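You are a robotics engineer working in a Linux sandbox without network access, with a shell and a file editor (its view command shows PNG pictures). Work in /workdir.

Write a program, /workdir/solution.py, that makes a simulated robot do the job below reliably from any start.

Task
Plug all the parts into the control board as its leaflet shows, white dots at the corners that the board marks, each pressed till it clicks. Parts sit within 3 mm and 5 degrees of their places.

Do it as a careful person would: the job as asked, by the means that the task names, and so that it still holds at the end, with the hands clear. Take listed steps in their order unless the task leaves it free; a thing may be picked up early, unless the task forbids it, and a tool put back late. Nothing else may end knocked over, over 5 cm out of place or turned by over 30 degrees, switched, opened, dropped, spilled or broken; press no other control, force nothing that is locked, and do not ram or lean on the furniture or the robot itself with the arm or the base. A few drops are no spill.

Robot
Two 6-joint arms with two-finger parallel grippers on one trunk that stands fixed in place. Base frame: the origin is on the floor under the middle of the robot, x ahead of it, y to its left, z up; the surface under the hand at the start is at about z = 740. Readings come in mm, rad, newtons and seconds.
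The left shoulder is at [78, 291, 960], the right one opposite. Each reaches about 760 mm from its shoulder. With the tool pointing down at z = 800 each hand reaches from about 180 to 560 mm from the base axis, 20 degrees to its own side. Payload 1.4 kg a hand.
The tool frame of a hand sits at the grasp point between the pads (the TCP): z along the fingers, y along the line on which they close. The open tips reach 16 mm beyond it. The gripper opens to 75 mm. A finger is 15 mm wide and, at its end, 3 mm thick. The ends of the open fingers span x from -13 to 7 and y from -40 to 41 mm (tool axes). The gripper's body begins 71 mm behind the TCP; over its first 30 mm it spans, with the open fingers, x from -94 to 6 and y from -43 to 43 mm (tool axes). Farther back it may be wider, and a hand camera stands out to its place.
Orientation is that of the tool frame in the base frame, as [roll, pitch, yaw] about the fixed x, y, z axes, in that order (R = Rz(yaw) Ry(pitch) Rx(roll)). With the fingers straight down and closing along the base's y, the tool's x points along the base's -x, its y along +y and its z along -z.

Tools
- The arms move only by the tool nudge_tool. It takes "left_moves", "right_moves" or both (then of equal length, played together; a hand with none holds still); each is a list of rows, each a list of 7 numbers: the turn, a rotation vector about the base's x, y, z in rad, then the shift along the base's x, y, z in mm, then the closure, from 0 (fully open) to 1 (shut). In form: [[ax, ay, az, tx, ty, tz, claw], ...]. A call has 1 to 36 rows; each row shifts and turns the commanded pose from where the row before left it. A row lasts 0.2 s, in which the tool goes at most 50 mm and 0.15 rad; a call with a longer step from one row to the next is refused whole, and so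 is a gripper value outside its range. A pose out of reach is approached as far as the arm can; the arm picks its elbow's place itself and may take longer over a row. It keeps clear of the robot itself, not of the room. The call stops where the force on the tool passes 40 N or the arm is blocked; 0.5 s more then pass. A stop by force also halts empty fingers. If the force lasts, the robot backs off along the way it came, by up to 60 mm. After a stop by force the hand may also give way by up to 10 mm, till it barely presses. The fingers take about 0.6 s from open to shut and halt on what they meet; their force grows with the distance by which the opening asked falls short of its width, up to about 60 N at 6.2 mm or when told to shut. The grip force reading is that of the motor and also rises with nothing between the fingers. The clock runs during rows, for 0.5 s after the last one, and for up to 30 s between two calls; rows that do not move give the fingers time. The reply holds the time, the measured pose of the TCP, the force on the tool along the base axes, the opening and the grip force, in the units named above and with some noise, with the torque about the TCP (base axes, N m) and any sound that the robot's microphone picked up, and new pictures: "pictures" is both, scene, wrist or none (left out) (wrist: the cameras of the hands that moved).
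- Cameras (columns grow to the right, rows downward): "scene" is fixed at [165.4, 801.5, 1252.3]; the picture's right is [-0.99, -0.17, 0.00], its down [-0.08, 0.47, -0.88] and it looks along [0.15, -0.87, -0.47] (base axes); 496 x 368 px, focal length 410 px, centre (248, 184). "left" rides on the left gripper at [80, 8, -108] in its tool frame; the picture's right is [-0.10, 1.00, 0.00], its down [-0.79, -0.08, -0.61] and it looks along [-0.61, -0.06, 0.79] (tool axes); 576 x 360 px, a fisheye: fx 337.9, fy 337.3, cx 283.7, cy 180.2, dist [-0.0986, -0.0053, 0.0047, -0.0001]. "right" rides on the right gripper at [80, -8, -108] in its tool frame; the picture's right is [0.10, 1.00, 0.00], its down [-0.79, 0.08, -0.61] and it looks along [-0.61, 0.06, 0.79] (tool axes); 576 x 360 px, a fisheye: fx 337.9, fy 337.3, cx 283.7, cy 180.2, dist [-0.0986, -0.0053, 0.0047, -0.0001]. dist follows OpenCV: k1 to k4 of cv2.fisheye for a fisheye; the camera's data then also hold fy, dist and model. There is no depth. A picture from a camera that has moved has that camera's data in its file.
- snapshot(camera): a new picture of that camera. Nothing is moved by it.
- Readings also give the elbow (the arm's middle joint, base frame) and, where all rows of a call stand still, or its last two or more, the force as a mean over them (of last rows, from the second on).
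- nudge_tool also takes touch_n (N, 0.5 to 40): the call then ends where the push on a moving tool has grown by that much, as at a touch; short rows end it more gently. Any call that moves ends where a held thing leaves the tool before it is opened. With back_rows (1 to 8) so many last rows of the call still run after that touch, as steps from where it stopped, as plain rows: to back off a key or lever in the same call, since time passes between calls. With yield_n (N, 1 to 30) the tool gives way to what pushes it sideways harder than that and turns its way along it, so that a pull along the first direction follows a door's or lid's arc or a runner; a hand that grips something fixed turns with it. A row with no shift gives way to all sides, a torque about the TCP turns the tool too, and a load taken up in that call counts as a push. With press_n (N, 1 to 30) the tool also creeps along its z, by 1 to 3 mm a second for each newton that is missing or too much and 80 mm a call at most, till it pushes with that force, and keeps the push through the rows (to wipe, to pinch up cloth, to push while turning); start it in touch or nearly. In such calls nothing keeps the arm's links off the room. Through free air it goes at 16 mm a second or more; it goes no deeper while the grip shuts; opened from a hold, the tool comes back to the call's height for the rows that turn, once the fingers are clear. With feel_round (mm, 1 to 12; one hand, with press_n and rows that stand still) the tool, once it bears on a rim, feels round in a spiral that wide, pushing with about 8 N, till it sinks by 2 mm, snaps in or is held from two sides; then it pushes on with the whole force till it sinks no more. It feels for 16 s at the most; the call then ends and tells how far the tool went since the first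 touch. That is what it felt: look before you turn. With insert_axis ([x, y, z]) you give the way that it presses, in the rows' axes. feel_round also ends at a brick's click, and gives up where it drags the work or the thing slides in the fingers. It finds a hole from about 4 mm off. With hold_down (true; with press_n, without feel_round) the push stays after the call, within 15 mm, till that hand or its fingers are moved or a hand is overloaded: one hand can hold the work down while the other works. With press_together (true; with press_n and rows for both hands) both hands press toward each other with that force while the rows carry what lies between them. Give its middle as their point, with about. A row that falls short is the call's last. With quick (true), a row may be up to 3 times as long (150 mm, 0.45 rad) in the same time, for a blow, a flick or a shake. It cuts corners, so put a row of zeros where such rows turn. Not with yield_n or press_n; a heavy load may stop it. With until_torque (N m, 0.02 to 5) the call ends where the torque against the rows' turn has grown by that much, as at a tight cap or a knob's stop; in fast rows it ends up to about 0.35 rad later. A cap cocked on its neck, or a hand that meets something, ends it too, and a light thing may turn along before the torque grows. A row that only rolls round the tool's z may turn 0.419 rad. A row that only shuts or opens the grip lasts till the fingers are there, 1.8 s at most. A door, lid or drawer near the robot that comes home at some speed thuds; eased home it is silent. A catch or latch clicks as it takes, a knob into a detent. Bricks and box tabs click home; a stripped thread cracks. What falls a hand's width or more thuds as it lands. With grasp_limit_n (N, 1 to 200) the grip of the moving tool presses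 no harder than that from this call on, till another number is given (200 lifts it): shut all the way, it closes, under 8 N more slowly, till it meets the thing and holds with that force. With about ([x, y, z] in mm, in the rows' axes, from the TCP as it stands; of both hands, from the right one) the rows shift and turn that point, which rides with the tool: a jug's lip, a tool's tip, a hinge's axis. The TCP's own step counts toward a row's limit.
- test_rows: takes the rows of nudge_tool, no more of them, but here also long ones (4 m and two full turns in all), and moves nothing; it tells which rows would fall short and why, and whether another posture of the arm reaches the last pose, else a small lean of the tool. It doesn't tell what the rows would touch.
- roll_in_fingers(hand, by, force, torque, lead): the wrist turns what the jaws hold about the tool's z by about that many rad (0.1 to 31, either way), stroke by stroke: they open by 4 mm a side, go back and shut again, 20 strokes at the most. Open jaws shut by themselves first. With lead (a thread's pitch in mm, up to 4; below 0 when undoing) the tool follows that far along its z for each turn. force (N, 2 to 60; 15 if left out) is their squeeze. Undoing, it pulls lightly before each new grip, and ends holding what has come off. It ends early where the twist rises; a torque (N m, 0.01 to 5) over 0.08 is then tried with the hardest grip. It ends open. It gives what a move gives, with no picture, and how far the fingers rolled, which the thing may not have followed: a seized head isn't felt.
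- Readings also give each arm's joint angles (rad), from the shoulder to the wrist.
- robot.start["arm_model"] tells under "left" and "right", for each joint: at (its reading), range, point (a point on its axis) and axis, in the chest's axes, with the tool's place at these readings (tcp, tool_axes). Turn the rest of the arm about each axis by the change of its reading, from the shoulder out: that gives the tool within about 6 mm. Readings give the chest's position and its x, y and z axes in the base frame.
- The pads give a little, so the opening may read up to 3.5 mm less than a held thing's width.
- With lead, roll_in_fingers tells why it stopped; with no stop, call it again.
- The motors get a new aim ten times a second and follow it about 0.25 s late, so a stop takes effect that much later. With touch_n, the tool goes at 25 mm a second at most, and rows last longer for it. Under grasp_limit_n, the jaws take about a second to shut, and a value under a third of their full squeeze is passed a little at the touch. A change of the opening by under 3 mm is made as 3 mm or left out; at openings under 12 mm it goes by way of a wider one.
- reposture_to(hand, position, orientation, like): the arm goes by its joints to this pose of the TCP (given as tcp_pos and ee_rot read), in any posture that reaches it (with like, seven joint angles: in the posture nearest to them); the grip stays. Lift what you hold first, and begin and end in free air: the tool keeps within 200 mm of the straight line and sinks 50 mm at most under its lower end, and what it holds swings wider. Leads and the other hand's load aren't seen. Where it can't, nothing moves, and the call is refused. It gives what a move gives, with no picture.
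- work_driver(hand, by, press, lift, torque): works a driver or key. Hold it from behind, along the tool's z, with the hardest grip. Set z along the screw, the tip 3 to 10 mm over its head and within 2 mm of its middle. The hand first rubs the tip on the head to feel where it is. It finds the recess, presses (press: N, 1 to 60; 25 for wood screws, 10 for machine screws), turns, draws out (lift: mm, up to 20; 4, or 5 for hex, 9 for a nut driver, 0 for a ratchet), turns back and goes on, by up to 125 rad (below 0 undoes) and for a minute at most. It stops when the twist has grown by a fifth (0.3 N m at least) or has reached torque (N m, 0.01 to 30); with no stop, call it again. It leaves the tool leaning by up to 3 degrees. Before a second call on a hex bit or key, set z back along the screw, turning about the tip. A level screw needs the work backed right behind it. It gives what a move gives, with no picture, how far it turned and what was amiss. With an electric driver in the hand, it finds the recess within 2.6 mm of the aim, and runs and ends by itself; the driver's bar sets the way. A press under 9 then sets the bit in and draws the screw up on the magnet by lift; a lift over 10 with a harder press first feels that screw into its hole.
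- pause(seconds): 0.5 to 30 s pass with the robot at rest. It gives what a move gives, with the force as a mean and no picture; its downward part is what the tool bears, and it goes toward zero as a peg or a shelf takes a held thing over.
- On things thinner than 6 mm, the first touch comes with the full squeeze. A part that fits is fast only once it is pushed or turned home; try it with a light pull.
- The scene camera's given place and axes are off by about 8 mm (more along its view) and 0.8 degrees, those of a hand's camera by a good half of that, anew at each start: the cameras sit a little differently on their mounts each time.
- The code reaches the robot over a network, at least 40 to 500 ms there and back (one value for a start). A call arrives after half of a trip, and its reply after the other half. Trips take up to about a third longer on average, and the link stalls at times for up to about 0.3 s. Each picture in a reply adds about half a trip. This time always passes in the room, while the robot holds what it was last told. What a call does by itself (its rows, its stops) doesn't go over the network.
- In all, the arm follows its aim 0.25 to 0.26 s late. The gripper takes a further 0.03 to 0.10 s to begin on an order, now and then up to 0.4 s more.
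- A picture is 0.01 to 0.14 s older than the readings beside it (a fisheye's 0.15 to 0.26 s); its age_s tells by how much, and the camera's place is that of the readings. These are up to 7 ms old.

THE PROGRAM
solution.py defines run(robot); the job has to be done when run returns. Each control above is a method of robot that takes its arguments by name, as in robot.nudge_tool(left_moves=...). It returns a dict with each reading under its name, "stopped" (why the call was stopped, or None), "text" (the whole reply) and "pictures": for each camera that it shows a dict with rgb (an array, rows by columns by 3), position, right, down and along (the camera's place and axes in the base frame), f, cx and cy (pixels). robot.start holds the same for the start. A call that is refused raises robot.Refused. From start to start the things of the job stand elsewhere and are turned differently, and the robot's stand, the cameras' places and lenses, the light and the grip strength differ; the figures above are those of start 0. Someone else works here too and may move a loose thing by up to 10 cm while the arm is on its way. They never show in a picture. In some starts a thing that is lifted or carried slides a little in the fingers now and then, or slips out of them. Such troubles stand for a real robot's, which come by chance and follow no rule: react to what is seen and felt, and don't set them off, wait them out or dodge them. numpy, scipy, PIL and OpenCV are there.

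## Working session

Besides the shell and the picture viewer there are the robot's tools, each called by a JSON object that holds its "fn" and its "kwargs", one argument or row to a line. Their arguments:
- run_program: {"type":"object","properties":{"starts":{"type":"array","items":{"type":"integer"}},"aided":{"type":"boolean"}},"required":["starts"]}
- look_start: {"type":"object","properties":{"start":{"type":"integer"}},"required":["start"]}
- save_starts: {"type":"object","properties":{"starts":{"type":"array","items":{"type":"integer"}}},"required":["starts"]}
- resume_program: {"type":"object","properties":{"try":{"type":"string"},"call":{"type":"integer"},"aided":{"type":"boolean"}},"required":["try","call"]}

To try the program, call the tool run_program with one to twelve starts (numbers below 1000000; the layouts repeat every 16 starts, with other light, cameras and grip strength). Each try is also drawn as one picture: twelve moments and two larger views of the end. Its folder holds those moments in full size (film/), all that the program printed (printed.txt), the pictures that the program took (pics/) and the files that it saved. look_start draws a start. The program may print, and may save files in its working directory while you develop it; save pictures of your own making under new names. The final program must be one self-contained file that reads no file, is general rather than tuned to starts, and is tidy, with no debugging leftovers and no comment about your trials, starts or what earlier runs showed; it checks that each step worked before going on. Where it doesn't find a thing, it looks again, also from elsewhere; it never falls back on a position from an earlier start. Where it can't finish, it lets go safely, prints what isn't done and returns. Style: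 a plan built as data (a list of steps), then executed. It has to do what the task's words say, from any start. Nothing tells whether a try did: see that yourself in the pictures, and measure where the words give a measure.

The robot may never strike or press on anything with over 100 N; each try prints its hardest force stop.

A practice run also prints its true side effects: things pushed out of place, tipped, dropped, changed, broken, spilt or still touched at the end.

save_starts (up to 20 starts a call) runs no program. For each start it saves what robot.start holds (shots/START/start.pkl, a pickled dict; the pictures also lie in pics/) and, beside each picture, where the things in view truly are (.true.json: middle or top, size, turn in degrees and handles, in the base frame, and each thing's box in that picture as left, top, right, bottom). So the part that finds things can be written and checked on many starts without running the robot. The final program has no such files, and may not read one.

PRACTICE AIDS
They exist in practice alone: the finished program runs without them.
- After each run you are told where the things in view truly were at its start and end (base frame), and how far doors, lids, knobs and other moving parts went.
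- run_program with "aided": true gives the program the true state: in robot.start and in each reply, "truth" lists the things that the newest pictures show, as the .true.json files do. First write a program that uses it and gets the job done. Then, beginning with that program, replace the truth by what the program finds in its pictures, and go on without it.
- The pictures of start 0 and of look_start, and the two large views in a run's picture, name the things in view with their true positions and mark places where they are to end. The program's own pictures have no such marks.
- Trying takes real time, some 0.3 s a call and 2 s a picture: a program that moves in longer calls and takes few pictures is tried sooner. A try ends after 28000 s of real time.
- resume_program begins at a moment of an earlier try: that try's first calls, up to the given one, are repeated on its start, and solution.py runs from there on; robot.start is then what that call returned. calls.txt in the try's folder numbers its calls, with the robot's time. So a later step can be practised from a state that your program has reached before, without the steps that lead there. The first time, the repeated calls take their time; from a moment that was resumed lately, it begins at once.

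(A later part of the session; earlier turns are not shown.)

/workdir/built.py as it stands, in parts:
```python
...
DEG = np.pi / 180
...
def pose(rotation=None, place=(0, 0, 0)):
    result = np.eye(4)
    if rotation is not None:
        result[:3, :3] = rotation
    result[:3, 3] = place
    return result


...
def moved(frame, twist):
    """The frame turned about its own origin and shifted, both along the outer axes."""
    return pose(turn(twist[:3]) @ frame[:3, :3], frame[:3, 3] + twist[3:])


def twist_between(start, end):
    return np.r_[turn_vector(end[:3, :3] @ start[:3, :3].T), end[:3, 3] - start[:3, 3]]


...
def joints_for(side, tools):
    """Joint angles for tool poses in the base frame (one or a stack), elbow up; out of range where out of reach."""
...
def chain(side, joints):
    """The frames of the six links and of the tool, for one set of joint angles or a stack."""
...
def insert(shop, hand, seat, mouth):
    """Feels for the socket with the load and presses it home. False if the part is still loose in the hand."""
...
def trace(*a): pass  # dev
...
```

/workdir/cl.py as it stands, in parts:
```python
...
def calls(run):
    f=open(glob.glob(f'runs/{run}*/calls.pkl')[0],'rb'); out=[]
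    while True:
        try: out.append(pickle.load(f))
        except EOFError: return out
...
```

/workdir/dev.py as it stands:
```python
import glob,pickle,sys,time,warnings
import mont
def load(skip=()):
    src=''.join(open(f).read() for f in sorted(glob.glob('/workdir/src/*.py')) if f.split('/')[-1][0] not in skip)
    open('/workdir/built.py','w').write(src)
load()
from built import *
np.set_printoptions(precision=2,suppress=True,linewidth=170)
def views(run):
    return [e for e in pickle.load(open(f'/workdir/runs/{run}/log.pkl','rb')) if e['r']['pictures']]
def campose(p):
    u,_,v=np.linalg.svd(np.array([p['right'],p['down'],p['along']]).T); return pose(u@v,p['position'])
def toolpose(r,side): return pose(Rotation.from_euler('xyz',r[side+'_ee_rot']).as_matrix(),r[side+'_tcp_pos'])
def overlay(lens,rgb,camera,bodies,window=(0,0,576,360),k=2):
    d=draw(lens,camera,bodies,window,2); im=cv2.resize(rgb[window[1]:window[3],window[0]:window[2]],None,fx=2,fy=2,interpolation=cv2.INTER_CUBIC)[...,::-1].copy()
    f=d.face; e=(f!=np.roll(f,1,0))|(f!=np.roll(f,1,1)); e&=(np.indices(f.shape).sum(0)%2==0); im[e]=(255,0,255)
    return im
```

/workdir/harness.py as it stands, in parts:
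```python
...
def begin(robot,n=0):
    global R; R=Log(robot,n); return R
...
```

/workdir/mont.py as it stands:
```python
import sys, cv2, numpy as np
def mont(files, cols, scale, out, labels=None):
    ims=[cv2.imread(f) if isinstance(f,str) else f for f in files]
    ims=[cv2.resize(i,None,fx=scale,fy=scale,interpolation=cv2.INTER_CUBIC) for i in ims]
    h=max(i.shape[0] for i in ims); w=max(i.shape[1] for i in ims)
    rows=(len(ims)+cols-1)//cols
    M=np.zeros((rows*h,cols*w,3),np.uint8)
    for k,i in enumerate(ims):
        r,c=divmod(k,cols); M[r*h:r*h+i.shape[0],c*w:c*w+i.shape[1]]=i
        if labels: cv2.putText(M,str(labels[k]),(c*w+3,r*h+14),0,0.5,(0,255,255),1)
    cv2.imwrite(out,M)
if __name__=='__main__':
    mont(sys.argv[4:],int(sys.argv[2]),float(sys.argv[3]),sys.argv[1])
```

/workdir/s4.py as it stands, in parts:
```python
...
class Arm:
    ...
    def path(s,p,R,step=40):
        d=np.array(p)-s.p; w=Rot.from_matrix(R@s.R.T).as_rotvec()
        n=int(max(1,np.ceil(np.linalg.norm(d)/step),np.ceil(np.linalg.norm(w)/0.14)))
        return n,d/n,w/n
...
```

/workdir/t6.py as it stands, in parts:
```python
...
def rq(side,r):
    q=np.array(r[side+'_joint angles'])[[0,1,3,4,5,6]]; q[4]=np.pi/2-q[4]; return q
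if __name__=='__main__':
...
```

{"fn": "run_program", "kwargs": {
  "starts": [19,22,25,26,27],
  "aided": true
}}

```text
start 19: the program ran to its end; ended at 1519 s after 523 calls; force stops 0; side effects: none; picture: runs/027_start19/film.png
truly, at the start (base frame, mm): processor module middle [631.0, -54.0, 758.0], turned -20.0 degrees; regulator module middle [392.0, -37.0, 757.0], turned 165.0 degrees; receiver module middle [657.0, -8.0, 758.0], turned -45.0 degrees; motor driver middle [323.0, 111.0, 751.0], turned -80.0 degrees; motor driver middle [593.0, -263.0, 756.0], turned 142.0 degrees; plug-in relay middle [664.0, 94.0, 756.0], turned -159.0 degrees; plug-in relay middle [353.0, -115.0, 756.0], turned -25.0 degrees; green blade fuse middle [658.0, -105.0, 752.0], turned 109.0 degrees; orange blade fuse middle [387.0, -324.0, 752.0], turned -136.0 degrees; red blade fuse middle [480.0, -339.0, 752.0], turned 52.0 degrees; two-way terminal block middle [607.0, -300.0, 755.0], turned 97.0 degrees; two-way terminal block middle [359.0, -254.0, 755.0], turned 1.0 degrees; three-way terminal block middle [344.0, -402.0, 755.0], turned -68.0 degrees; four-way terminal block middle [646.0, -267.0, 755.0], turned -83.0 degrees; speed knob middle [528.0, 27.0, 756.0], turned 119.0 degrees; dusting brush middle [390.0, 365.0, 783.0], turned -90.0 degrees
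truly, at the end (base frame, mm): processor module middle [471.0, -156.0, 775.0], turned -91.0 degrees; regulator module middle [519.0, -176.0, 775.0], turned -90.0 degrees; receiver module middle [519.0, -210.0, 776.0], turned -91.0 degrees; motor driver middle [519.0, -104.0, 777.0], turned -89.0 degrees; motor driver middle [519.0, -140.0, 777.0], turned -90.0 degrees; plug-in relay middle [519.0, -68.0, 781.0], turned 90.0 degrees; plug-in relay middle [519.0, -32.0, 781.0], turned 90.0 degrees; green blade fuse middle [471.0, -32.0, 780.0], turned 90.0 degrees; orange blade fuse middle [471.0, -70.0, 781.0], turned 89.0 degrees; red blade fuse middle [471.0, -108.0, 780.0], turned 90.0 degrees; two-way terminal block middle [563.0, -74.0, 777.0], turned -91.0 degrees; two-way terminal block middle [563.0, -32.0, 777.0], turned -90.0 degrees; three-way terminal block middle [563.0, -128.0, 777.0], turned -91.0 degrees; four-way terminal block middle [563.0, -190.0, 777.0], turned -91.0 degrees; speed knob middle [471.0, -208.0, 786.0], turned 106.0 degrees; flux jar middle [395.0, 265.0, 765.0], turned -90.0 degrees
All parts have clicked home.
cpu 245 MB 439

start 22: the program ran to its end; ended at 1759 s after 572 calls; force stops 0; side effects: none; picture: runs/027_start22/film.png
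truly, at the start (base frame, mm): processor module middle [396.0, -20.0, 758.0], turned 96.0 degrees; regulator module middle [324.0, 256.0, 753.0], turned -66.0 degrees; receiver module middle [347.0, -7.0, 758.0], turned 124.0 degrees; motor driver middle [327.0, 120.0, 753.0], turned -172.0 degrees; motor driver middle [406.0, 185.0, 756.0], turned -157.0 degrees; plug-in relay middle [363.0, 60.0, 756.0], turned 175.0 degrees; plug-in relay middle [349.0, 188.0, 756.0], turned -145.0 degrees; green blade fuse middle [570.0, -310.0, 752.0], turned -146.0 degrees; orange blade fuse middle [320.0, -263.0, 748.0], turned 172.0 degrees; red blade fuse middle [644.0, -42.0, 752.0], turned 50.0 degrees; two-way terminal block middle [656.0, 54.0, 755.0], turned 72.0 degrees; two-way terminal block middle [501.0, -258.0, 755.0], turned -122.0 degrees; three-way terminal block middle [691.0, -265.0, 751.0], turned 142.0 degrees; four-way terminal block middle [386.0, -245.0, 755.0], turned 158.0 degrees; speed knob middle [582.0, 114.0, 756.0], turned -74.0 degrees; control board middle [515.0, -20.0, 768.0], turned -90.0 degrees
truly, at the end (base frame, mm): processor module middle [470.0, -55.0, 775.0], turned -90.0 degrees; regulator module middle [518.0, -75.0, 775.0], turned -88.0 degrees; receiver module middle [518.0, -109.0, 776.0], turned -90.0 degrees; motor driver middle [518.0, -3.0, 777.0], turned -91.0 degrees; motor driver middle [518.0, -39.0, 777.0], turned -91.0 degrees; plug-in relay middle [518.0, 69.0, 781.0], turned 89.0 degrees; plug-in relay middle [518.0, 33.0, 781.0], turned 90.0 degrees; green blade fuse middle [470.0, 69.0, 781.0], turned 90.0 degrees; orange blade fuse middle [471.0, 31.0, 780.0], turned 90.0 degrees; red blade fuse middle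 [470.0, -8.0, 781.0], turned 90.0 degrees; two-way terminal block middle [563.0, 27.0, 777.0], turned -90.0 degrees; two-way terminal block middle [563.0, 69.0, 777.0], turned -91.0 degrees; three-way terminal block middle [563.0, -27.0, 777.0], turned -90.0 degrees; four-way terminal block middle [563.0, -89.0, 777.0], turned -90.0 degrees; speed knob middle [470.0, -107.0, 786.0], turned -63.0 degrees; dusting brush middle [390.0, 465.0, 783.0], turned -90.0 degrees
All parts have clicked home.
cpu 280 MB 441

start 25: the program ran to its end; ended at 1559 s after 498 calls; force stops 0; side effects: none; picture: runs/027_start25/film.png
truly, at the start (base frame, mm): processor module middle [308.0, 51.0, 758.0], turned 122.0 degrees; regulator module middle [337.0, 140.0, 757.0], turned 41.0 degrees; receiver module middle [598.0, -134.0, 758.0], turned -168.0 degrees; motor driver middle [468.0, 100.0, 756.0], turned 107.0 degrees; motor driver middle [273.0, 175.0, 748.0], turned 112.0 degrees; plug-in relay middle [510.0, 213.0, 756.0], turned 128.0 degrees; plug-in relay middle [289.0, -170.0, 756.0], turned -174.0 degrees; green blade fuse middle [287.0, -125.0, 752.0], turned 117.0 degrees; orange blade fuse middle [348.0, -122.0, 752.0], turned 153.0 degrees; red blade fuse middle [275.0, -35.0, 749.0], turned -179.0 degrees; two-way terminal block middle [350.0, 20.0, 755.0], turned -20.0 degrees; two-way terminal block middle [408.0, -253.0, 755.0], turned 149.0 degrees; three-way terminal block middle [473.0, -237.0, 755.0], turned -113.0 degrees; four-way terminal block middle [610.0, -343.0, 755.0], turned 95.0 degrees; speed knob middle [320.0, 211.0, 756.0], turned 26.0 degrees; control board middle [465.0, -70.0, 768.0], turned -90.0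 degrees
truly, at the end (base frame, mm): processor module middle [421.0, -106.0, 775.0], turned -90.0 degrees; regulator module middle [469.0, -126.0, 775.0], turned -90.0 degrees; receiver module middle [469.0, -160.0, 776.0], turned -91.0 degrees; motor driver middle [469.0, -90.0, 777.0], turned -89.0 degrees; motor driver middle [469.0, -54.0, 777.0], turned -89.0 degrees; plug-in relay middle [469.0, -18.0, 781.0], turned 89.0 degrees; plug-in relay middle [469.0, 18.0, 781.0], turned 91.0 degrees; green blade fuse middle [421.0, 18.0, 780.0], turned -91.0 degrees; orange blade fuse middle [421.0, -20.0, 780.0], turned 89.0 degrees; red blade fuse middle [420.0, -58.0, 780.0], turned 90.0 degrees; two-way terminal block middle [513.0, 18.0, 777.0], turned -91.0 degrees; two-way terminal block middle [513.0, -24.0, 777.0], turned -91.0 degrees; three-way terminal block middle [513.0, -78.0, 777.0], turned -91.0 degrees; four-way terminal block middle [513.0, -140.0, 777.0], turned -91.0 degrees; speed knob middle [421.0, -158.0, 786.0], turned 14.0 degrees; dusting brush middle [340.0, 415.0, 783.0], turned -90.0 degrees
All parts have clicked home.
cpu 264 MB 442

start 26: the program ran to its end; ended at 733 s after 182 calls; force stops 0; side effects: none; picture: runs/027_start26/film.png
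truly, at the start (base frame, mm): processor module middle [377.0, 139.0, 755.0], turned 119.0 degrees; regulator module middle [694.0, 4.0, 757.0], turned 104.0 degrees; receiver module middle [691.0, -67.0, 758.0], turned 57.0 degrees; motor driver middle [679.0, 49.0, 756.0], turned -114.0 degrees; motor driver middle [423.0, 46.0, 756.0], turned 10.0 degrees; plug-in relay middle [445.0, 131.0, 756.0], turned -176.0 degrees; plug-in relay middle [436.0, -74.0, 756.0], turned -51.0 degrees; green blade fuse middle [375.0, 46.0, 749.0], turned -171.0 degrees; orange blade fuse middle [436.0, -121.0, 752.0], turned -148.0 degrees; red blade fuse middle [509.0, -222.0, 752.0], turned 77.0 degrees; two-way terminal block middle [703.0, -340.0, 755.0], turned 110.0 degrees; two-way terminal block middle [409.0, -196.0, 755.0], turned 52.0 degrees; three-way terminal block middle [398.0, -328.0, 755.0], turned 93.0 degrees; four-way terminal block middle [619.0, -280.0, 755.0], turned 116.0 degrees; speed knob middle [387.0, -145.0, 756.0], turned 155.0 degrees; flux jar middle [445.0, 315.0, 765.0], turned -90.0 degrees
truly, at the end (base frame, mm): processor module middle [521.0, -106.0, 775.0], turned -90.0 degrees; regulator module middle [694.0, 4.0, 757.0], turned 104.0 degrees; receiver module middle [456.0, -184.0, 758.0], turned -60.0 degrees; motor driver middle [679.0, 49.0, 756.0], turned -114.0 degrees; motor driver middle [568.0, -54.0, 777.0], turned -90.0 degrees; plug-in relay middle [445.0, 131.0, 756.0], turned -176.0 degrees; plug-in relay middle [436.0, -74.0, 756.0], turned -51.0 degrees; green blade fuse middle [374.0, 46.0, 749.0], turned -172.0 degrees; orange blade fuse middle [436.0, -121.0, 752.0], turned -148.0 degrees; red blade fuse middle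 [509.0, -222.0, 752.0], turned 77.0 degrees; two-way terminal block middle [703.0, -340.0, 755.0], turned 110.0 degrees; two-way terminal block middle [409.0, -196.0, 755.0], turned 52.0 degrees; three-way terminal block middle [398.0, -328.0, 755.0], turned 93.0 degrees; four-way terminal block middle [619.0, -280.0, 755.0], turned 116.0 degrees; speed knob middle [387.0, -145.0, 756.0], turned 155.0 degrees; dusting brush middle [440.0, 415.0, 783.0], turned -90.0 degrees
plug the driver into DRV B: the part is not in yet
plug the driver into DRV B: the part is not in yet
plug the driver into DRV B: the part is not in yet
Not done: plug the driver into DRV B; plug the regulator into 5 V; plug the receiver into RX; plug the relay into K1; plug the relay into K2; plug the grey terminal into SENSORS; plug the orange terminal into POWER; plug the green terminal into MOTOR A; plug the green terminal into MOTOR B; plug the red fuse into 50 A; plug the orange fuse into 40 A; plug the green fuse into 30 A; plug the knob into shaft
cpu 196 MB 439

start 27: the program ran to its end; ended at 2051 s after 549 calls; force stops 0; side effects: none; picture: runs/027_start27/film.png
truly, at the start (base frame, mm): processor module middle [593.0, 310.0, 758.0], turned 165.0 degrees; regulator module middle [314.0, 59.0, 748.0], turned -47.0 degrees; receiver module middle [627.0, 99.0, 758.0], turned -87.0 degrees; motor driver middle [654.0, 268.0, 756.0], turned -97.0 degrees; motor driver middle [412.0, 341.0, 751.0], turned -178.0 degrees; plug-in relay middle [518.0, 303.0, 756.0], turned -63.0 degrees; plug-in relay middle [377.0, -24.0, 756.0], turned 66.0 degrees; green blade fuse middle [623.0, -119.0, 752.0], turned -39.0 degrees; orange blade fuse middle [445.0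, -143.0, 752.0], turned -90.0 degrees; red blade fuse middle [345.0, -198.0, 752.0], turned 88.0 degrees; two-way terminal block middle [385.0, 136.0, 755.0], turned -34.0 degrees; two-way terminal block middle [369.0, -96.0, 755.0], turned -18.0 degrees; three-way terminal block middle [688.0, -246.0, 751.0], turned 68.0 degrees; four-way terminal block middle [382.0, -184.0, 755.0], turned -89.0 degrees; speed knob middle [325.0, 270.0, 752.0], turned -177.0 degrees; control board middle [515.0, 30.0, 768.0], turned -90.0 degrees
truly, at the end (base frame, mm): processor module middle [471.0, -6.0, 775.0], turned -90.0 degrees; regulator module middle [519.0, -26.0, 775.0], turned -91.0 degrees; receiver module middle [519.0, -60.0, 776.0], turned -90.0 degrees; motor driver middle [519.0, 46.0, 777.0], turned -90.0 degrees; motor driver middle [519.0, 10.0, 777.0], turned -90.0 degrees; plug-in relay middle [519.0, 82.0, 781.0], turned 90.0 degrees; plug-in relay middle [519.0, 118.0, 781.0], turned 89.0 degrees; green blade fuse middle [623.0, -119.0, 752.0], turned -39.0 degrees; orange blade fuse middle [445.0, -143.0, 752.0], turned -90.0 degrees; red blade fuse middle [345.0, -198.0, 752.0], turned 88.0 degrees; two-way terminal block middle [385.0, 136.0, 755.0], turned -34.0 degrees; two-way terminal block middle [369.0, -96.0, 755.0], turned -18.0 degrees; three-way terminal block middle [689.0, -246.0, 751.0], turned 69.0 degrees; four-way terminal block middle [563.0, -40.0, 777.0], turned -89.0 degrees; speed knob middle [324.0, 270.0, 752.0], turned -177.0 degrees; flux jar middle [395.0, 415.0, 765.0], turned -90.0 degrees
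plug the orange terminal into POWER: the part is not in yet
plug the orange terminal into POWER: the part is not in yet
plug the orange terminal into POWER: the part is not in yet
Not done: plug the orange terminal into POWER; plug the green terminal into MOTOR A; plug the green terminal into MOTOR B; plug the red fuse into 50 A; plug the orange fuse into 40 A; plug the green fuse into 30 A; plug the knob into shaft
cpu 398 MB 438
```

```bash
cd /workdir; cat tr.py; grep -E 'PLAN|TROUBLE|SEARCH|DONE|ATTEMPT|found|gone|inspect' runs/027_start26/trace.txt | cut -c1-170 | head -60
```

```text
import sys,re
run,a,b=sys.argv[1],int(sys.argv[2]),int(sys.argv[3]); pat=sys.argv[4] if len(sys.argv)>4 else '.'
import glob
for l in open(glob.glob(f'runs/{run}*/trace.txt')[0]):
    m=re.match(r'(\d+) (\d+)s c\d+ (.*)',l)
    if m and a<=int(m[1])<=b and re.search(pat,m[3]) and not m[3].startswith(('travel','CHECKP')): print(m[1],re.sub(r'(\d\.\d)\d',r'\1',m[3]) if not m[3].startswith(('grip','hover','insp','held','look')) else m[3][:150])
4 13s c3 DONE find where the hands' cameras sit
20 84s c44 found processor [0.43 [-188.61 209.49 7.23] [-0.33 0.17 0.93]]
20 84s c44 found driver [0.39 [-141.92 115.70 8.26] [1.00 -0.02 0.03]]
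20 84s c44 found driver [0.37 [113.61 119.17 8.17] [1.00 0.02 0.04]]
20 84s c44 found regulator [0.45 [129.18 74.41 10.01] [0.01 0.00 1.00]]
20 84s c44 found receiver [0.40 [126.32 3.35 10.43] [-0.00 0.00 1.00]]
20 84s c44 found relay [0.57 [-129.28 -3.61 7.70] [1.00 -0.01 -0.00]]
20 84s c44 found relay [0.60 [-120.15 201.20 7.86] [-1.00 -0.01 -0.05]]
20 84s c44 found grey terminal [0.70 [54.04 -209.29 7.95] [1.00 -0.01 0.00]]
20 84s c44 found orange terminal [0.46 [-167.42 -257.73 8.03] [1.00 0.00 -0.04]]
20 84s c44 found green terminal [0.49 [-155.91 -125.70 7.93] [1.00 0.00 0.02]]
20 84s c44 found green terminal [0.49 [138.36 -269.14 7.48] [1.00 -0.01 -0.04]]
20 84s c44 found red fuse [0.56 [-56.10 -151.43 4.28] [-1.00 -0.02 0.01]]
20 84s c44 found orange fuse [0.56 [-129.21 -50.33 4.57] [1.00 -0.00 -0.01]]
20 84s c44 found green fuse [0.37 [-190.75 116.29 0.55] [0.94 0.34 -0.00]]
20 84s c44 found knob [0.45 [-178.36 -74.80 8.58] [0.02 -0.01 1.00]]
20 84s c44 DONE find the board and the parts
21 120s c50 inspect receiver 0.35 0.88 [1.05 0.51] True
21 120s c51 PLAN receiver right False 11.87 x 45.00 45.00 -24 [0.00 10.25 26.77] [127.10 4.01 10.15]
29 144s c54 DONE bring forward the parts that lie behind the board
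30 151s c57 inspect processor 0.38 0.74 [1.87 5.80] False
30 151s c57 PLAN processor right True 3.93 x -3.10 10.00 0 [0.00 1.56 26.89] [-188.70 208.33 8.69]
47 188s c59 DONE plug the processor into CPU
49 201s c63 inspect driver 0.43 0.85 [0.76 2.09] True
49 201s c64 PLAN driver left False 11.24 z 50.00 -40.00 0 [9.69 6.88 11.00] [-142.00 116.42 8.50]
61 240s c70 inspect driver 0.47 0.71 [0.81 0.72] True
61 240s c71 PLAN driver left False 6.25 x 50.00 -40.00 0 [0.00 6.43 18.66] [-125.29 64.14 11.50]
72 282s c76 inspect driver 0.29 0.71 [1.78 0.83] True
72 282s c76 PLAN driver right True 2.50 y 34.99 35.00 0 [-7.21 -3.10 29.14] [-128.13 62.30 11.00]
90 322s c79 DONE plug the driver into DRV A
92 335s c81 inspect driver 0.19 0.78 [0.92 2.84] True
92 335s c83 PLAN driver left False 13.90 y 49.99 50.00 0 [16.21 0.00 16.32] [112.99 119.77 8.49]
93 340s c83 TROUBLE the left arm did not get where it was sent
95 344s c84 TROUBLE2 the left arm was stopped on its way
96 348s c85 TROUBLE2 the left arm did not get where it was sent
97 352s c86 TROUBLE2 the left arm did not get where it was sent
98 356s c89 inspect driver 0.21 0.82 [1.97 1.72] True
98 356s c90 PLAN driver left False 15.89 y 50.01 50.00 0 [16.21 0.00 16.32] [114.86 119.15 8.49]
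99 360s c90 TROUBLE the left arm did not get where it was sent
102 367s c91 TROUBLE2 the left arm did not get where it was sent
103 370s c93 inspect driver 0.25 0.77 [2.17 1.30] True
103 370s c94 PLAN driver left False 16.39 y 50.00 50.00 0 [16.21 0.00 16.32] [112.85 119.99 8.49]
104 375s c96 TROUBLE the part is no longer there
106 382s c99 inspect driver 0.27 0.47 [19.23 139.15] False
107 387s c101 inspect driver 0.02 0.35 [12.42 22.33] False
107 387s c101 SEARCH driver 1
110 397s c104 found driver [0.26 [-110.83 -124.11 6.61] [0.88 0.39 -0.27]]
110 397s c104 ATTEMPT the part is not in yet
110 397s c105 SEARCH driver 2
124 458s c115 found driver [0.36 [113.47 119.32 8.42] [1.00 0.01 0.05]]
125 467s c117 inspect driver 0.21 0.79 [0.86 3.13] True
125 467s c118 PLAN driver left False 17.65 y 49.99 50.00 0 [16.21 0.00 16.32] [112.84 119.91 8.49]
126 472s c119 TROUBLE the part is no longer there
128 479s c121 TROUBLE2 the left arm did not get where it was sent
129 482s c122 TROUBLE2 the left arm did not get where it was sent
130 486s c123 TROUBLE2 the left arm did not get where it was sent
131 490s c126 inspect driver 0.20 0.76 [0.38 0.89] True
131 490s c127 PLAN driver left False 19.00 y 50.00 50.00 0 [16.21 0.00 16.32] [113.06 119.78 8.49]
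132 495s c128 TROUBLE the part is no longer there
134 502s c131 inspect driver 0.22 0.40 [18.52 179.70] False
```

```bash
cd /workdir; grep -E 'PLAN|TROUBLE|SEARCH|ATTEMPT|found|gone|inspect|hover|closed' runs/027_start27/trace.txt | grep -E 'orange t|TROUBLE|ATTEMPT' | cut -c1-170 | head -24; echo; grep -E 'PLAN|TROUBLE|SEARCH|ATTEMPT' runs/027_start22/trace.txt | grep -E 'orange t|red f|TROUBLE|ATTEMPT|SEARCH' | cut -c1-170; for s in 19 25; do echo; grep -E 'TROUBLE|SEARCH|ATTEMPT|STOPPED' runs/027_start$s/trace.txt | cut -c1-170; done
```

```text
20 85s c42 found orange terminal [0.49 [173.35 -275.65 3.18] [0.91 0.04 -0.41]]
24 128s c52 TROUBLE the fingers did not get round the part
146 475s c108 TROUBLE the right arm was stopped on its way
293 817s c151 SEARCH orange terminal 1
296 828s c155 found orange terminal [0.50 [174.38 -275.70 2.53] [0.92 0.02 -0.39]]
296 828s c156 SEARCH orange terminal 2
311 898s c164 found orange terminal None
311 898s c164 SEARCH orange terminal 3
325 960s c182 found orange terminal [0.50 [173.90 -275.54 2.88] [0.92 0.03 -0.40]]
325 960s c183 SEARCH orange terminal 4
328 984s c186 found orange terminal [0.48 [174.38 -275.72 2.50] [0.92 0.02 -0.39]]
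328 984s c188 SEARCH orange terminal 5
343 1054s c196 found orange terminal None
343 1054s c196 SEARCH orange terminal 6
357 1117s c215 found orange terminal [0.50 [174.03 -275.56 2.74] [0.92 0.04 -0.38]]
357 1117s c216 SEARCH orange terminal 7
360 1142s c220 found orange terminal [0.49 [174.41 -275.74 2.51] [0.92 0.02 -0.40]]
360 1142s c220 SEARCH orange terminal 8
375 1212s c229 found orange terminal None
375 1212s c229 ATTEMPT the part is not in yet
375 1212s c229 SEARCH orange terminal 9
389 1274s c246 found orange terminal [0.49 [173.95 -275.52 2.91] [0.92 0.03 -0.39]]
389 1274s c247 SEARCH orange terminal 10
392 1297s c251 found orange terminal [0.48 [174.44 -275.77 2.52] [0.92 0.02 -0.40]]

21 124s c51 PLAN red fuse right False 19.56 y 40.00 40.00 40 [12.26 0.00 4.74] [128.39 -21.54 4.45]
28 140s c52 TROUBLE the fingers did not grip the part as planned
31 150s c56 PLAN red fuse right False 18.94 y 45.02 45.00 16 [12.37 0.00 4.77] [151.52 -18.88 4.45]
37 164s c57 TROUBLE the fingers did not get round the part
272 762s c134 SEARCH orange terminal 1
276 782s c139 SEARCH orange terminal 2
291 856s c148 SEARCH orange terminal 3
307 941s c171 PLAN orange terminal right False 13.20 y 39.11 25.00 0 [21.44 0.00 16.56] [174.34 -244.27 3.46]
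320 989s c178 PLAN orange terminal left False 9.52 y 5.01 5.00 0 [14.14 0.00 7.26] [-124.06 -2.96 7.58]
332 1033s c184 PLAN orange terminal left False 6.14 y -40.00 50.00 0 [13.87 0.00 18.46] [-128.04 0.03 7.55]
344 1076s c189 PLAN orange terminal right True 1.88 y 30.00 30.00 0 [-3.20 0.00 27.91] [-123.50 2.10 11.25]
429 1322s c220 SEARCH red fuse 1
432 1332s c224 SEARCH red fuse 2
447 1405s c232 SEARCH red fuse 3
462 1483s c248 PLAN red fuse right False 17.24 y 45.00 45.00 16 [12.37 0.00 4.77] [151.46 -18.85 4.45]
473 1512s c252 PLAN red fuse right True 2.79 y -35.00 55.00 0 [14.34 0.00 25.06] [-131.97 -43.35 4.45]
498 1566s c258 SEARCH orange fuse 1

33 151s c57 STOPPED stopped in row 4 (right hand): the arm was blocked; the commanded pose is now the measured one
155 494s c115 TROUBLE the fingers did not get round the part
161 518s c119 TROUBLE the fingers did not get round the part
241 754s c148 STOPPED stopped in row 4 (right hand): the arm was blocked; the commanded pose is now the measured one
243 756s c148 STOPPED stopped in row 6 (right hand): the arm was blocked; the commanded pose is now the measured one
245 759s c148 STOPPED stopped in row 7 (right hand): the arm was blocked; the commanded pose is now the measured one
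357 1044s c188 TROUBLE the fingers did not get round the part
438 1301s c221 STOPPED stopped in row 4 (right hand): the arm was blocked; the commanded pose is now the measured one
440 1304s c221 STOPPED stopped in row 6 (right hand): the arm was blocked; the commanded pose is now the measured one
442 1306s c221 STOPPED stopped in row 7 (right hand): the arm was blocked; the commanded pose is now the measured one
471 1388s c230 STOPPED stopped in row 4 (left hand): the arm was blocked; the commanded pose is now the measured one
473 1391s c230 STOPPED stopped in row 6 (left hand): the arm was blocked; the commanded pose is now the measured one
475 1394s c230 STOPPED stopped in row 7 (left hand): the arm was blocked; the commanded pose is now the measured one
503 1472s c240 STOPPED stopped in row 4 (right hand): the arm was blocked; the commanded pose is now the measured one
519 1509s c245 STOPPED stopped in row 4 (right hand): the arm was blocked; the commanded pose is now the measured one

76 328s c95 SEARCH driver 1
119 496s c125 TROUBLE the left arm was stopped on its way
183 641s c141 STOPPED stopped in row 4 (right hand): the arm was blocked; the commanded pose is now the measured one
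185 644s c141 STOPPED stopped in row 6 (right hand): the arm was blocked; the commanded pose is now the measured one
187 646s c141 STOPPED stopped in row 7 (right hand): the arm was blocked; the commanded pose is now the measured one
213 726s c150 STOPPED stopped in row 4 (left hand): the arm was blocked; the commanded pose is now the measured one
416 1322s c234 STOPPED stopped in row 4 (left hand): the arm was blocked; the commanded pose is now the measured one
427 1357s c240 TROUBLE the fingers did not get round the part
435 1380s c245 TROUBLE the fingers did not get round the part
481 1527s c263 STOPPED stopped in row 4 (left hand): the arm was blocked; the commanded pose is now the measured one
494 1547s c264 STOPPED stopped in row 4 (left hand): the arm was blocked; the commanded pose is now the measured one
```

```bash
cd /workdir; cat cl.py; python3 tr.py 027_start26 91 100 | cut -c1-200; python3 cl.py 027_start26 92 97; grep -A3 -E '^#(93|95|96) ' runs/027_start26/replies.txt | cut -c1-400
```

```text
import sys,pickle,glob,numpy as np
def calls(run):
    f=open(glob.glob(f'runs/{run}*/calls.pkl')[0],'rb'); out=[]
    while True:
        try: out.append(pickle.load(f))
        except EOFError: return out
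if __name__=='__main__':
    C=calls(sys.argv[1]); np.set_printoptions(precision=1,suppress=True,linewidth=200)
    for n in range(int(sys.argv[2]),int(sys.argv[3])+1):
        name,k,r=C[n]; s='left' if 'left_moves' in k else 'right'; m=np.array(k[s+'_moves'])
        print(n,s[0],len(m),'cmd',m[:,3:6].sum(0),np.degrees(m[:,:3].sum(0)),'pos',np.array(r[s+'_tcp_pos']),'F',np.array(r[s+'_wrist_force']),'T',np.array(r[s+'_ft_torque'])*10,r[s+'_finger_gap'],r.get('heard') or '')
91 miss r False 2 [0.4 0.5 -1.1 -0.2 -0.3 0.0] [-47.8 -107.0 80.8 -11.7 9.9 -23.5]
92 miss l False 3 [-0.4 0.6 0.3 0.2 0.2 0.0] [-45.4 126.9 -103.6 2.9 9.3 -9.3]
92 look left 0.80 [2.99 0.22] [0.05 0.54 0.73]
92 inspect driver 0.19 0.78 [0.92 2.84] True
92 PLAN driver left False 13.9 y 49.9 50.0 0 [16.2 0.0 16.3] [112.9 119.7 8.4]
93 miss l False 3 [0.1 5.2 -4.8 4.4 -0.1 -0.1] [3.4 8.3 -19.8 9.7 -14.5 12.7]
93 ASTRAY [0.1 5.2 -4.8 4.4 -0.1 -0.1]
93 TROUBLE the left arm did not get where it was sent
94 miss l True 0 [-0.0 -1.8 -5.1 -1.4 -0.0 0.0] [0.0 -5.3 3.0 2.3 -0.0 0.0]
95 CLIPPED
95 TROUBLE2 the left arm was stopped on its way
96 miss l False 3 [0.2 -8.0 3.1 -2.3 -0.0 1.3] [-3.2 -7.9 28.5 -17.6 14.5 -12.4]
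96 ASTRAY [0.2 -8.0 3.1 -2.3 -0.0 1.3]
96 TROUBLE2 the left arm did not get where it was sent
97 miss l False 3 [-0.0 7.8 -10.4 6.5 0.3 -0.1] [-0.2 7.8 -3.1 2.2 0.0 -1.3]
97 ASTRAY [-0.0 7.8 -10.4 6.5 0.3 -0.1]
97 TROUBLE2 the left arm did not get where it was sent
98 miss l False 3 [0.0 -0.0 2.5 -0.0 -0.1 0.1] [0.0 -7.6 10.1 -6.3 -0.3 0.1]
98 look left 0.81 [3.38 0.30] [0.04 0.33 0.72]
98 inspect driver 0.21 0.82 [1.97 1.72] True
98 PLAN driver left False 15.8 y 50.0 50.0 0 [16.2 0.0 16.3] [114.8 119.1 8.4]
99 miss l False 3 [0.0 4.7 -4.1 3.6 -0.3 -0.2] [2.8 11.6 -27.6 12.6 -13.0 11.5]
99 ASTRAY [0.0 4.7 -4.1 3.6 -0.3 -0.2]
99 TROUBLE the left arm did not get where it was sent
100 STOPPED stopped in row 5 (left hand): the arm was blocked; the commanded pose is now the measured one
100 CLIPPED
92 l 28 cmd [ 356.  -346.6 -258.9] [ -1.8  24.8 -32.1] pos [655.4  53.2 779.1] F [-1.1  0.8  1.1] T [ 0.4  0.5 -0.2] 74.8 
93 l 10 cmd [23.8 -2.1 16.5] [ -1.4   1.3 -17.2] pos [666.3  55.8 755.9] F [ 4.3 -1.7 -2. ] T [0.3 0.5 0.2] 32.2 
94 l 7 cmd [ 6.7 -4.2 75. ] [-1.4 -3.3  0.6] pos [688.2  46.1 849.5] F [ 1.  -0.6 -1. ] T [-0.4 -0.2  0.4] 32.2 
95 l 10 cmd [-12.4   2.6 -47.6] [-0.3 -2.6 16.5] pos [684.6  47.9 845.6] F [-0.2  0.1 -1.2] T [-0.1 -0.4 -0.4] 74.8 
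96 l 11 cmd [-18.1   2.8 -18.9] [ 0.1 -2.4 15.9] pos [672.6  50.8 860. ] F [-5.8  1.9  0.4] T [-0.3 -0.1 -0.4] 74.8 
97 l 8 cmd [ -19.1    5.  -104.2] [3.7 9.8 0.7] pos [657.6  54.1 756.4] F [-0.3  1.7  2.2] T [-0.3  0.2 -0.3] 74.8 
#93 nudge_tool {'left_moves': 10, 'pictures': 'wrist'}
time_s: 339.8
left_tcp_pos: [666.3, 55.8, 755.9]
left_ee_rot: [3.126, 0.689, 2.718]
--
#95 nudge_tool {'left_moves': 10, 'pictures': 'wrist'}
time_s: 344.4
left_tcp_pos: [684.6, 47.9, 845.6]
left_ee_rot: [3.119, 0.813, 2.712]
--
#96 nudge_tool {'left_moves': 11, 'pictures': 'wrist'}
time_s: 348.4
left_tcp_pos: [672.6, 50.8, 860.0]
left_ee_rot: [3.103, 0.911, 2.965]
```

```bash
cd /workdir; python3 tr.py 027_start27 143 149 | cut -c1-200;  grep -A1 -E '^#(146) ' runs/027_start27/replies.txt | cut -c1-400; python3 tr.py 027_start25 116 121 | cut -c1-200;  grep -A1 -E '^#(119) ' runs/027_start25/replies.txt | cut -c1-400; cat fp.py
```

```text
143 miss r False 2 [-0.0 -0.2 0.5 -0.4 0.1 0.2] [0.6 4.7 0.7 -5.3 -0.1 -0.9]
143 down [-0.3 1.1 0.0]
144 closed 18.9 22.0
144 look right 0.85 [0.59 0.20] [-0.10 -0.65 0.44]
144 held True 0.44 0.67 [0.01 0.09 2.19 0.35 -0.73 0.02]
145 miss r True 0 [-0.1 -0.4 0.8 -1.1 -0.1 -0.0] [-0.0 -4.7 0.2 4.4 -0.0 -0.0]
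146 STOPPED stopped in row 6 (right hand): the held thing left the tool; the commanded pose is now the measured one
146 TROUBLE the right arm was stopped on its way
147 miss r True 0 [0.3 -0.4 0.8 0.1 -0.0 -0.2] [-0.0 -2.5 -3.6 6.2 0.0 -0.0]
148 miss r False 3 [0.3 -0.2 0.0 1.3 0.1 -1.1] [-13.5 10.6 -12.0 -0.1 7.3 127.2]
148 look right 0.83 [1.24 0.17] [0.05 -0.18 0.58]
148 inspect regulator 0.55 0.69 [19.63 41.41] True
149 miss r False 3 [0.0 -0.2 0.3 -0.4 0.1 -0.0] [-0.1 3.6 -5.6 4.4 3.6 1.8]
149 look right 0.83 [0.92 0.09] [0.05 -0.10 0.63]
149 inspect regulator 0.58 0.71 [0.06 0.34] True
149 PLAN regulator right True 4.4 x 49.9 -40.0 0 [0.0 -9.9 25.9] [-102.8 -13.1 8.0]
#146 nudge_tool {'right_moves': 22, 'pictures': 'wrist'}
time_s: 475.4
116 miss r True 0 [0.0 0.0 0.1 -0.4 -0.1 0.0] [-0.0 -4.2 -2.3 6.4 0.0 -0.0]
116 DONE plug the driver into DRV B
117 miss r False 2 [-0.7 0.2 -0.3 -2.0 1.0 -0.2] [-51.2 -88.6 47.9 -1.8 14.6 -21.4]
118 miss l False 3 [0.1 -0.0 -0.0 0.1 -0.2 0.0] [-57.5 77.0 -28.7 18.4 -10.1 73.4]
118 look left 0.88 [0.44 0.04] [0.17 -0.06 0.55]
118 inspect regulator 0.55 0.79 [0.63 1.35] True
118 PLAN regulator left True 3.5 x 45.0 45.0 0 [0.0 3.8 26.1] [-128.4 210.4 9.5]
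119 CLIPPED
119 TROUBLE the left arm was stopped on its way
120 miss l True 0 [0.0 1.8 0.0 -0.3 0.0 -0.7] [0.0 -4.9 -3.0 8.0 -0.0 0.0]
121 miss l False 2 [-0.5 -0.6 1.2 0.1 1.5 -0.0] [64.8 -72.6 26.6 -21.7 -29.5 55.5]
#119 nudge_tool {'left_moves': 33, 'pictures': 'wrist'}
time_s: 496.0
import sys,glob
for run in sys.argv[1:]:
  for f in sorted(glob.glob(f'runs/{run}*/trace.txt')):
    rep=open(f.replace('trace','replies')).read().split('\n#')
    for l in open(f):
        w=l.replace('[',' ').replace(']',' ').split()
        if len(w)<4: continue
        t=w[3]
        if t=='PLAN':
            k=1 if w[5] in('fuse','terminal') else 0; n0=int(w[0])
            line=f'{f[9:17]} {w[0]:>3} {w[4][:3]}{w[5][0]*k} {w[5+k][0]} {w[8+k]} p{float(w[9+k]):.0f} sk{w[11+k]} at({float(w[-3]):.0f},{float(w[-2]):.0f},{float(w[-1]):.0f})'; ds=[]
        if t=='hover': line+=f' h{w[4]},{w[5]}'
        if t=='down': ds.append('('+','.join(w[4:7])+')')
        if t=='closed': ds.append(f'gap {w[4]}/{w[5]}')
        if t=='TROUBLE' and 'fingers did' in l: print(line,' '.join(ds[:1]+ds[1:][-2:]),'CLIP'*any('out of reach' in r for r in rep[n0:int(w[0])]))
```

```bash
cd /workdir; cat > t26.py <<'E'
from dev import *
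from cl import calls
C=calls(sys.argv[1]); s=sys.argv[2]; a,b=int(sys.argv[3]),int(sys.argv[4])
cmd=toolpose(C[0][2],s)
for n,(name,k,r) in enumerate(C):
    if name=='nudge_tool' and s+'_moves' in k:
        for row in k[s+'_moves']: cmd=moved(cmd,np.array(row[:6]))
    if name=='nudge_tool' and r['stopped']: cmd=toolpose(r,s)
    if a<=n<=b and s+'_moves' in k:
        T=toolpose(r,s); j=joints_for(s,cmd)
        print(n,'cmdj',(j/DEG).round(1),'meas',(np.array(r[s+'_joint angles'])[[0,1,3,4,5,6]]/DEG).round(1),'ik',(joints_for(s,T)/DEG)[1:4].round(1),'d',(twist_between(T,cmd)/np.repeat([DEG,1],3)).round(1),'over',np.round(np.linalg.norm(chain(s,j)[-1][:3,3]-cmd[:3,3]),1))
E
python3 t26.py 027_start26 left 92 99; grep -A40 -E '^#(93) ' runs/027_start26/replies.txt | sed -n 2,26p | cut -c1-200 | grep -v right_; python3 - <<'E'
import pickle
d=pickle.load(open('/workdir/shots/10/start.pkl','rb'))
for j in d['arm_model']['left']['joints'] if 'joints' in d['arm_model']['left'] else d['arm_model']['left']: print(j)
E
```

```text
92 cmdj [-25.3  72.3  47.2  18.1  14.5 -11.5] meas [ 25.4  71.3  46.7  19.3 104.1  10.7] ik [71.3 46.7 19.3] d [ -0.1   0.2   0.9  -0.5   1.7 -11. ] over 0.0
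93 cmdj [-21.7  81.1  25.2  30.2  -1.1   2.6] meas [21.9 84.3 23.4 32.8 89.3 -1.9] ik [84.9 22.1 33.5] d [-1.4 -3.8 -0.7 12.5 -2.9 28.7] over 0.0
94 cmdj [-21.9  79.4  13.8  39.8  -0.6   2. ] meas [22.  78.4 18.5 35.2 89.3 -1.8] ik [77.7 20.  34.4] d [ 0.4  0.7  0.  -2.7  2.6 10.1] over 0.7
95 cmdj [-25.4  69.3  46.2  16.5  15.7  -9.8] meas [21.9 77.9 19.6 35.8 89.3 -1.8] ik [78.7 18.1 36.7] d [  1.1  -3.7  16.4 -11.5   3.4 -33.6] over 0.0
96 cmdj [-28.7  69.5  50.5  15.1  30.8 -23. ] meas [ 25.   62.7  49.7  16.7 103.9   9.3] ik [62.7 49.7 16.7] d [  1.9  -0.2  17.3 -17.6   3.3 -66.9] over 0.0
97 cmdj [-28.9  89.4  28.8  28.3  30.1 -24.9] meas [ 25.3  78.3  36.2  25.5 104.2  10.8] ik [78.4 36.1 25.6] d [  4.7  -1.3  16.3 -21.7   5.  -67.4] over 0.0
98 cmdj [-28.7  79.1  46.2  16.6  29.1 -23.1] meas [ 25.2  70.6  48.8  19.2 103.8  10.6] ik [70.6 48.9 19.1] d [  3.1  -3.2  15.2 -11.7   0.2 -58.9] over 0.0
99 cmdj [-25.5  80.2  38.5  16.3  16.1 -10.5] meas [22.3 86.5 17.9 34.9 90.4 -0.7] ik [86.9 17.  35.4] d [  1.2  -7.   15.6   1.7  -1.4 -19.7] over 0.0
time_s: 339.8
left_tcp_pos: [666.3, 55.8, 755.9]
left_ee_rot: [3.126, 0.689, 2.718]
left_wrist_force: [4.3, -1.7, -2.0]
left_mean force: [1.76, -1.53, -1.29]
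left_ft_torque: [0.03, 0.05, 0.02]
left_finger_gap: 32.2
left_grip_force: 0.1
left_joint angles: [0.382, 1.471, 0.0, 0.408, 0.572, 1.559, -0.033]
left_elbow: [322.1, 194.9, 985.9]
left joints allow a turn about the tool's z of: [1.92, -2.094]
chest position: [0.1, 0.0, 960.0]
chest axes: [[1.0, 0.0, 0.0], [0.0, 1.0, 0.0], [0.0, 0.0, 1.0]]
stops so far: 1
#94 nudge_tool {'left_moves': 7}
time_s: 341.8
at
range
point
axis
slides
tcp
tool_axes
```

```bash
cd /workdir; cat > t27.py <<'E'
from dev import *
from cl import calls
import re
rows=[]
for d in sorted(glob.glob('runs/02[037]_start*')):
    C=calls(d[5:]+'/'[:0]) if 0 else calls(d[5:])
    for l in open(d+'/trace.txt'):
        w=l.replace('[',' ').replace(']',' ').split()
        if len(w)>3 and w[3]=='miss' and w[5]=='False' and int(w[6])>0:
            n=int(w[0]); s='left' if w[4]=='l' else 'right'; m=np.array(w[7:13],float); mv=np.array(w[13:19],float); j=joints_for(s,toolpose(C[n][2],s))/DEG
            t=j-m
            if t[2]<42: rows.append((t[2],d[5:8]+d[14:],n,s[0],t[1],t[3],m[1:4],mv[2],toolpose(C[n][2],s)[2,3]))
for r in sorted(rows,key=lambda r:r[0])[:48]: print('%.1f %s %d %s sh %.0f wr %.0f miss %s moved %.0f z %.0f'%r)
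print(len(rows))
E
python3 t27.py; python3 - <<'E'
import pickle,numpy as np
d=pickle.load(open('/workdir/shots/10/start.pkl','rb'))
print(np.round(d['arm_model']['left']['range'],2).tolist())
E
```

```text
20.0 02021 23 r sh 85 wr 63 miss [-1.53  3.44 -1.86] moved -8 z 782
21.2 02726 99 l sh 82 wr 32 miss [ 4.71 -4.18  3.61] moved -28 z 762
22.6 02726 180 l sh 82 wr 32 miss [ 3.24  0.75 -0.14] moved -26 z 752
22.6 02726 150 l sh 82 wr 32 miss [ 2.84 -0.22  1.52] moved -24 z 759
23.2 02726 22 r sh 79 wr 34 miss [-0.83  0.6  -0.82] moved -21 z 818
23.5 02021 24 r sh 84 wr 61 miss [ 0.5   0.96 -0.64] moved 0 z 773
25.0 02726 156 l sh 81 wr 30 miss [ 7.17 -8.45  5.97] moved -23 z 755
25.3 02726 132 l sh 80 wr 30 miss [ 4.4  -2.55  3.47] moved -19 z 753
25.7 02726 104 l sh 80 wr 30 miss [ 2.93 -1.17  1.84] moved -19 z 764
25.8 02726 126 l sh 80 wr 30 miss [ 0.46  1.74 -0.54] moved -20 z 778
26.9 02726 93 l sh 80 wr 29 miss [ 5.26 -4.81  4.43] moved -20 z 756
27.6 02021 22 r sh 78 wr 63 miss [ 2.12  0.09 -0.16] moved -28 z 794
28.7 02722 22 r sh 76 wr 40 miss [-0.7   0.25 -0.72] moved -23 z 806
29.1 02726 23 r sh 80 wr 27 miss [-0.9   1.94 -1.26] moved 5 z 775
30.3 02722 463 r sh 77 wr 32 miss [-0.13  0.2   0.  ] moved -23 z 798
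30.7 02722 32 r sh 77 wr 32 miss [-1.02  1.94 -1.37] moved -21 z 799
31.3 02722 465 r sh 80 wr 28 miss [-0.16  0.07 -0.06] moved 0 z 766
31.4 02722 26 r sh 79 wr 36 miss [-0.22  0.4  -0.31] moved 0 z 764
31.5 02722 35 r sh 80 wr 28 miss [-0.14 -0.11  0.1 ] moved 0 z 766
31.6 02722 25 r sh 79 wr 35 miss [ 0.13 -0.3   0.11] moved 0 z 764
31.9 02722 34 r sh 80 wr 27 miss [ 0.18 -0.48  0.28] moved 0 z 765
32.0 02722 36 r sh 80 wr 28 miss [-0.35  0.09 -0.05] moved 1 z 766
32.1 02722 24 r sh 79 wr 35 miss [ 0.17 -0.44  0.13] moved 0 z 764
32.1 02722 466 r sh 80 wr 28 miss [-0.41  0.92 -0.62] moved 1 z 762
32.2 02722 23 r sh 79 wr 35 miss [ 0.02 -0.08  0.38] moved 3 z 763
32.2 02722 33 r sh 80 wr 27 miss [-0.03 -0.29  0.09] moved -0 z 764
32.5 02722 464 r sh 80 wr 27 miss [ 0.3  -1.21  0.87] moved 2 z 765
32.9 02722 37 r sh 80 wr 27 miss [ 0.24 -1.24  0.72] moved 1 z 766
34.1 02330 25 r sh 70 wr 72 miss [-0.26  2.31 -1.55] moved -14 z 806
34.1 02719 159 r sh 74 wr 28 miss [-0.14 -0.27 -0.48] moved -25 z 818
35.1 02329 554 r sh 76 wr 44 miss [ 0.05  0.18 -0.15] moved 0 z 777
35.4 02329 553 r sh 76 wr 44 miss [-0.01 -0.3   0.35] moved 0 z 779
35.6 02722 310 r sh 77 wr 36 miss [-0.37  0.18 -0.15] moved 1 z 768
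35.6 02722 309 r sh 77 wr 36 miss [-0.03 -0.64  0.93] moved -1 z 767
36.1 02719 165 l sh 74 wr 24 miss [-0.02  1.26 -0.36] moved -13 z 798
36.3 02329 552 r sh 75 wr 43 miss [ 0.33 -0.91  0.81] moved -15 z 778
36.5 02722 311 r sh 76 wr 35 miss [-0.02 -0.08 -0.08] moved 1 z 765
36.5 02722 308 r sh 72 wr 39 miss [ 0.49 -0.04 -0.48] moved -20 z 796
36.7 02021 29 r sh 73 wr 57 miss [ 0.25 -0.   -0.2 ] moved -113 z 817
36.9 02719 161 r sh 76 wr 23 miss [-0.38 -1.21  0.33] moved 0 z 792
37.2 02719 160 r sh 76 wr 23 miss [-0.07 -0.33  0.48] moved 3 z 781
37.3 02719 150 l sh 74 wr 23 miss [-0.24  1.03 -0.71] moved -11 z 803
37.7 02719 166 l sh 78 wr 19 miss [-0.54  0.02  0.21] moved 0 z 776
38.0 02316 21 r sh 67 wr 71 miss [ 1.26 -0.66  0.48] moved -111 z 809
39.1 02719 167 l sh 77 wr 18 miss [-0.53  1.12 -0.62] moved 1 z 770
39.1 02719 481 r sh 70 wr 35 miss [-0.11 -0.44  0.14] moved -14 z 809
39.3 02719 22 r sh 70 wr 39 miss [-0.09 -0.34 -0.09] moved -16 z 814
39.3 02719 154 l sh 77 wr 18 miss [-0.42  0.6  -0.67] moved -1 z 772
56
[[-2.58, 3.02], [-1.54, 2.06], [0.0, 0.0], [0.03, 3.05], [-1.54, 1.54], [0.03, 3.11], [-2.06, 2.06]]
```

```bash
cd /workdir; cat > solution.py <<'E'
import sys; sys.path.insert(0,"/workdir")
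from harness import *
import harness
def tp(r,s): return pose(Rotation.from_euler('xyz',r[s+'_ee_rot']).as_matrix(),r[s+'_tcp_pos'])
def run(robot):
    R=begin(robot,92); s='left'; out=[]
    def place(e,z,pitch,j5,j6):
        best=min(((abs(chain(s,np.radians([-22,sh,e,180-pitch-sh-e,j5,j6]))[-1][2,3]-z),sh) for sh in np.arange(30,100,.05)))
        sh=best[1]; return np.radians([-22,sh,e,180-pitch-sh-e,j5,j6])
    T=tp(robot.start,s); R.nudge_tool(left_moves=[[0,0,0,0,0,30,.6]]*2)
    for z,pitch,j5,j6 in ((850,45,0,0),(805,45,0,0),(805,45,10,-10),(820,50,0,80)):
        j=place(46,z+20,pitch,j5,j6); cmd=chain(s,j)[-1]
        R.reposture_to(hand=s,position=cmd[:3,3].tolist(),orientation=Rotation.from_matrix(cmd[:3,:3]).as_euler('xyz').tolist())
        for e,n in ((44,2),(38,2),(32,2),(27,2),(23,2),(20,2),(17,2),(15,2),(23,2),(44,3),(23,3),(23,8),(44,3)):
            j1=place(e,z,pitch,j5,j6); rows=[]
            for q in np.linspace(j,j1,n+1)[1:]:
                c=chain(s,q)[-1]; rows.append([*map(float,twist_between(cmd,c)),.6]); cmd=c
            r=R.nudge_tool(left_moves=rows+[[0,0,0,0,0,0,.6]]*3); j=j1
            m=np.array(r[s+'_joint angles'])[[1,3,4]]
            trace(z,j5,j6,'cmd',(j/DEG)[1:4].round(1),'miss',((m-j[1:4])/DEG).round(1),'d',(tp(r,s)[:3,3]-cmd[:3,3]).round(1),'F',r[s+'_wrist_force'],'out of reach' in r['text'],r['stopped'])
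E
```

```text
(no output)
```

{"fn": "resume_program", "kwargs": {
  "try": "027_start26",
  "call": 92
}}

```text
start 26: the program ran to its end; ended at 436 s after 57 calls; force stops 0; side effects: none; picture: runs/028_start26/film.png
truly, at the start (base frame, mm): processor module middle [377.0, 139.0, 755.0], turned 119.0 degrees; regulator module middle [694.0, 4.0, 757.0], turned 104.0 degrees; receiver module middle [691.0, -67.0, 758.0], turned 57.0 degrees; motor driver middle [679.0, 49.0, 756.0], turned -114.0 degrees; motor driver middle [423.0, 46.0, 756.0], turned 10.0 degrees; plug-in relay middle [445.0, 131.0, 756.0], turned -176.0 degrees; plug-in relay middle [436.0, -74.0, 756.0], turned -51.0 degrees; green blade fuse middle [375.0, 46.0, 749.0], turned -171.0 degrees; orange blade fuse middle [436.0, -121.0, 752.0], turned -148.0 degrees; red blade fuse middle [509.0, -222.0, 752.0], turned 77.0 degrees; two-way terminal block middle [703.0, -340.0, 755.0], turned 110.0 degrees; two-way terminal block middle [409.0, -196.0, 755.0], turned 52.0 degrees; three-way terminal block middle [398.0, -328.0, 755.0], turned 93.0 degrees; four-way terminal block middle [619.0, -280.0, 755.0], turned 116.0 degrees; speed knob middle [387.0, -145.0, 756.0], turned 155.0 degrees; flux jar middle [445.0, 315.0, 765.0], turned -90.0 degrees
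truly, at the end (base frame, mm): processor module middle [521.0, -106.0, 775.0], turned -91.0 degrees; regulator module middle [694.0, 4.0, 757.0], turned 104.0 degrees; receiver module middle [456.0, -184.0, 758.0], turned -60.0 degrees; motor driver middle [679.0, 49.0, 756.0], turned -114.0 degrees; motor driver middle [569.0, -54.0, 777.0], turned -90.0 degrees; plug-in relay middle [445.0, 131.0, 756.0], turned -176.0 degrees; plug-in relay middle [436.0, -74.0, 756.0], turned -50.0 degrees; green blade fuse middle [374.0, 46.0, 749.0], turned -171.0 degrees; orange blade fuse middle [436.0, -121.0, 752.0], turned -148.0 degrees; red blade fuse middle [509.0, -222.0, 752.0], turned 77.0 degrees; two-way terminal block middle [703.0, -340.0, 755.0], turned 110.0 degrees; two-way terminal block middle [409.0, -196.0, 755.0], turned 52.0 degrees; four-way terminal block middle [619.0, -280.0, 755.0], turned 116.0 degrees; speed knob middle [387.0, -145.0, 756.0], turned 155.0 degrees; control board middle [565.0, -70.0, 768.0], turned -90.0 degrees; blue project board middle [555.0, -70.0, 749.0], turned -90.0 degrees
```

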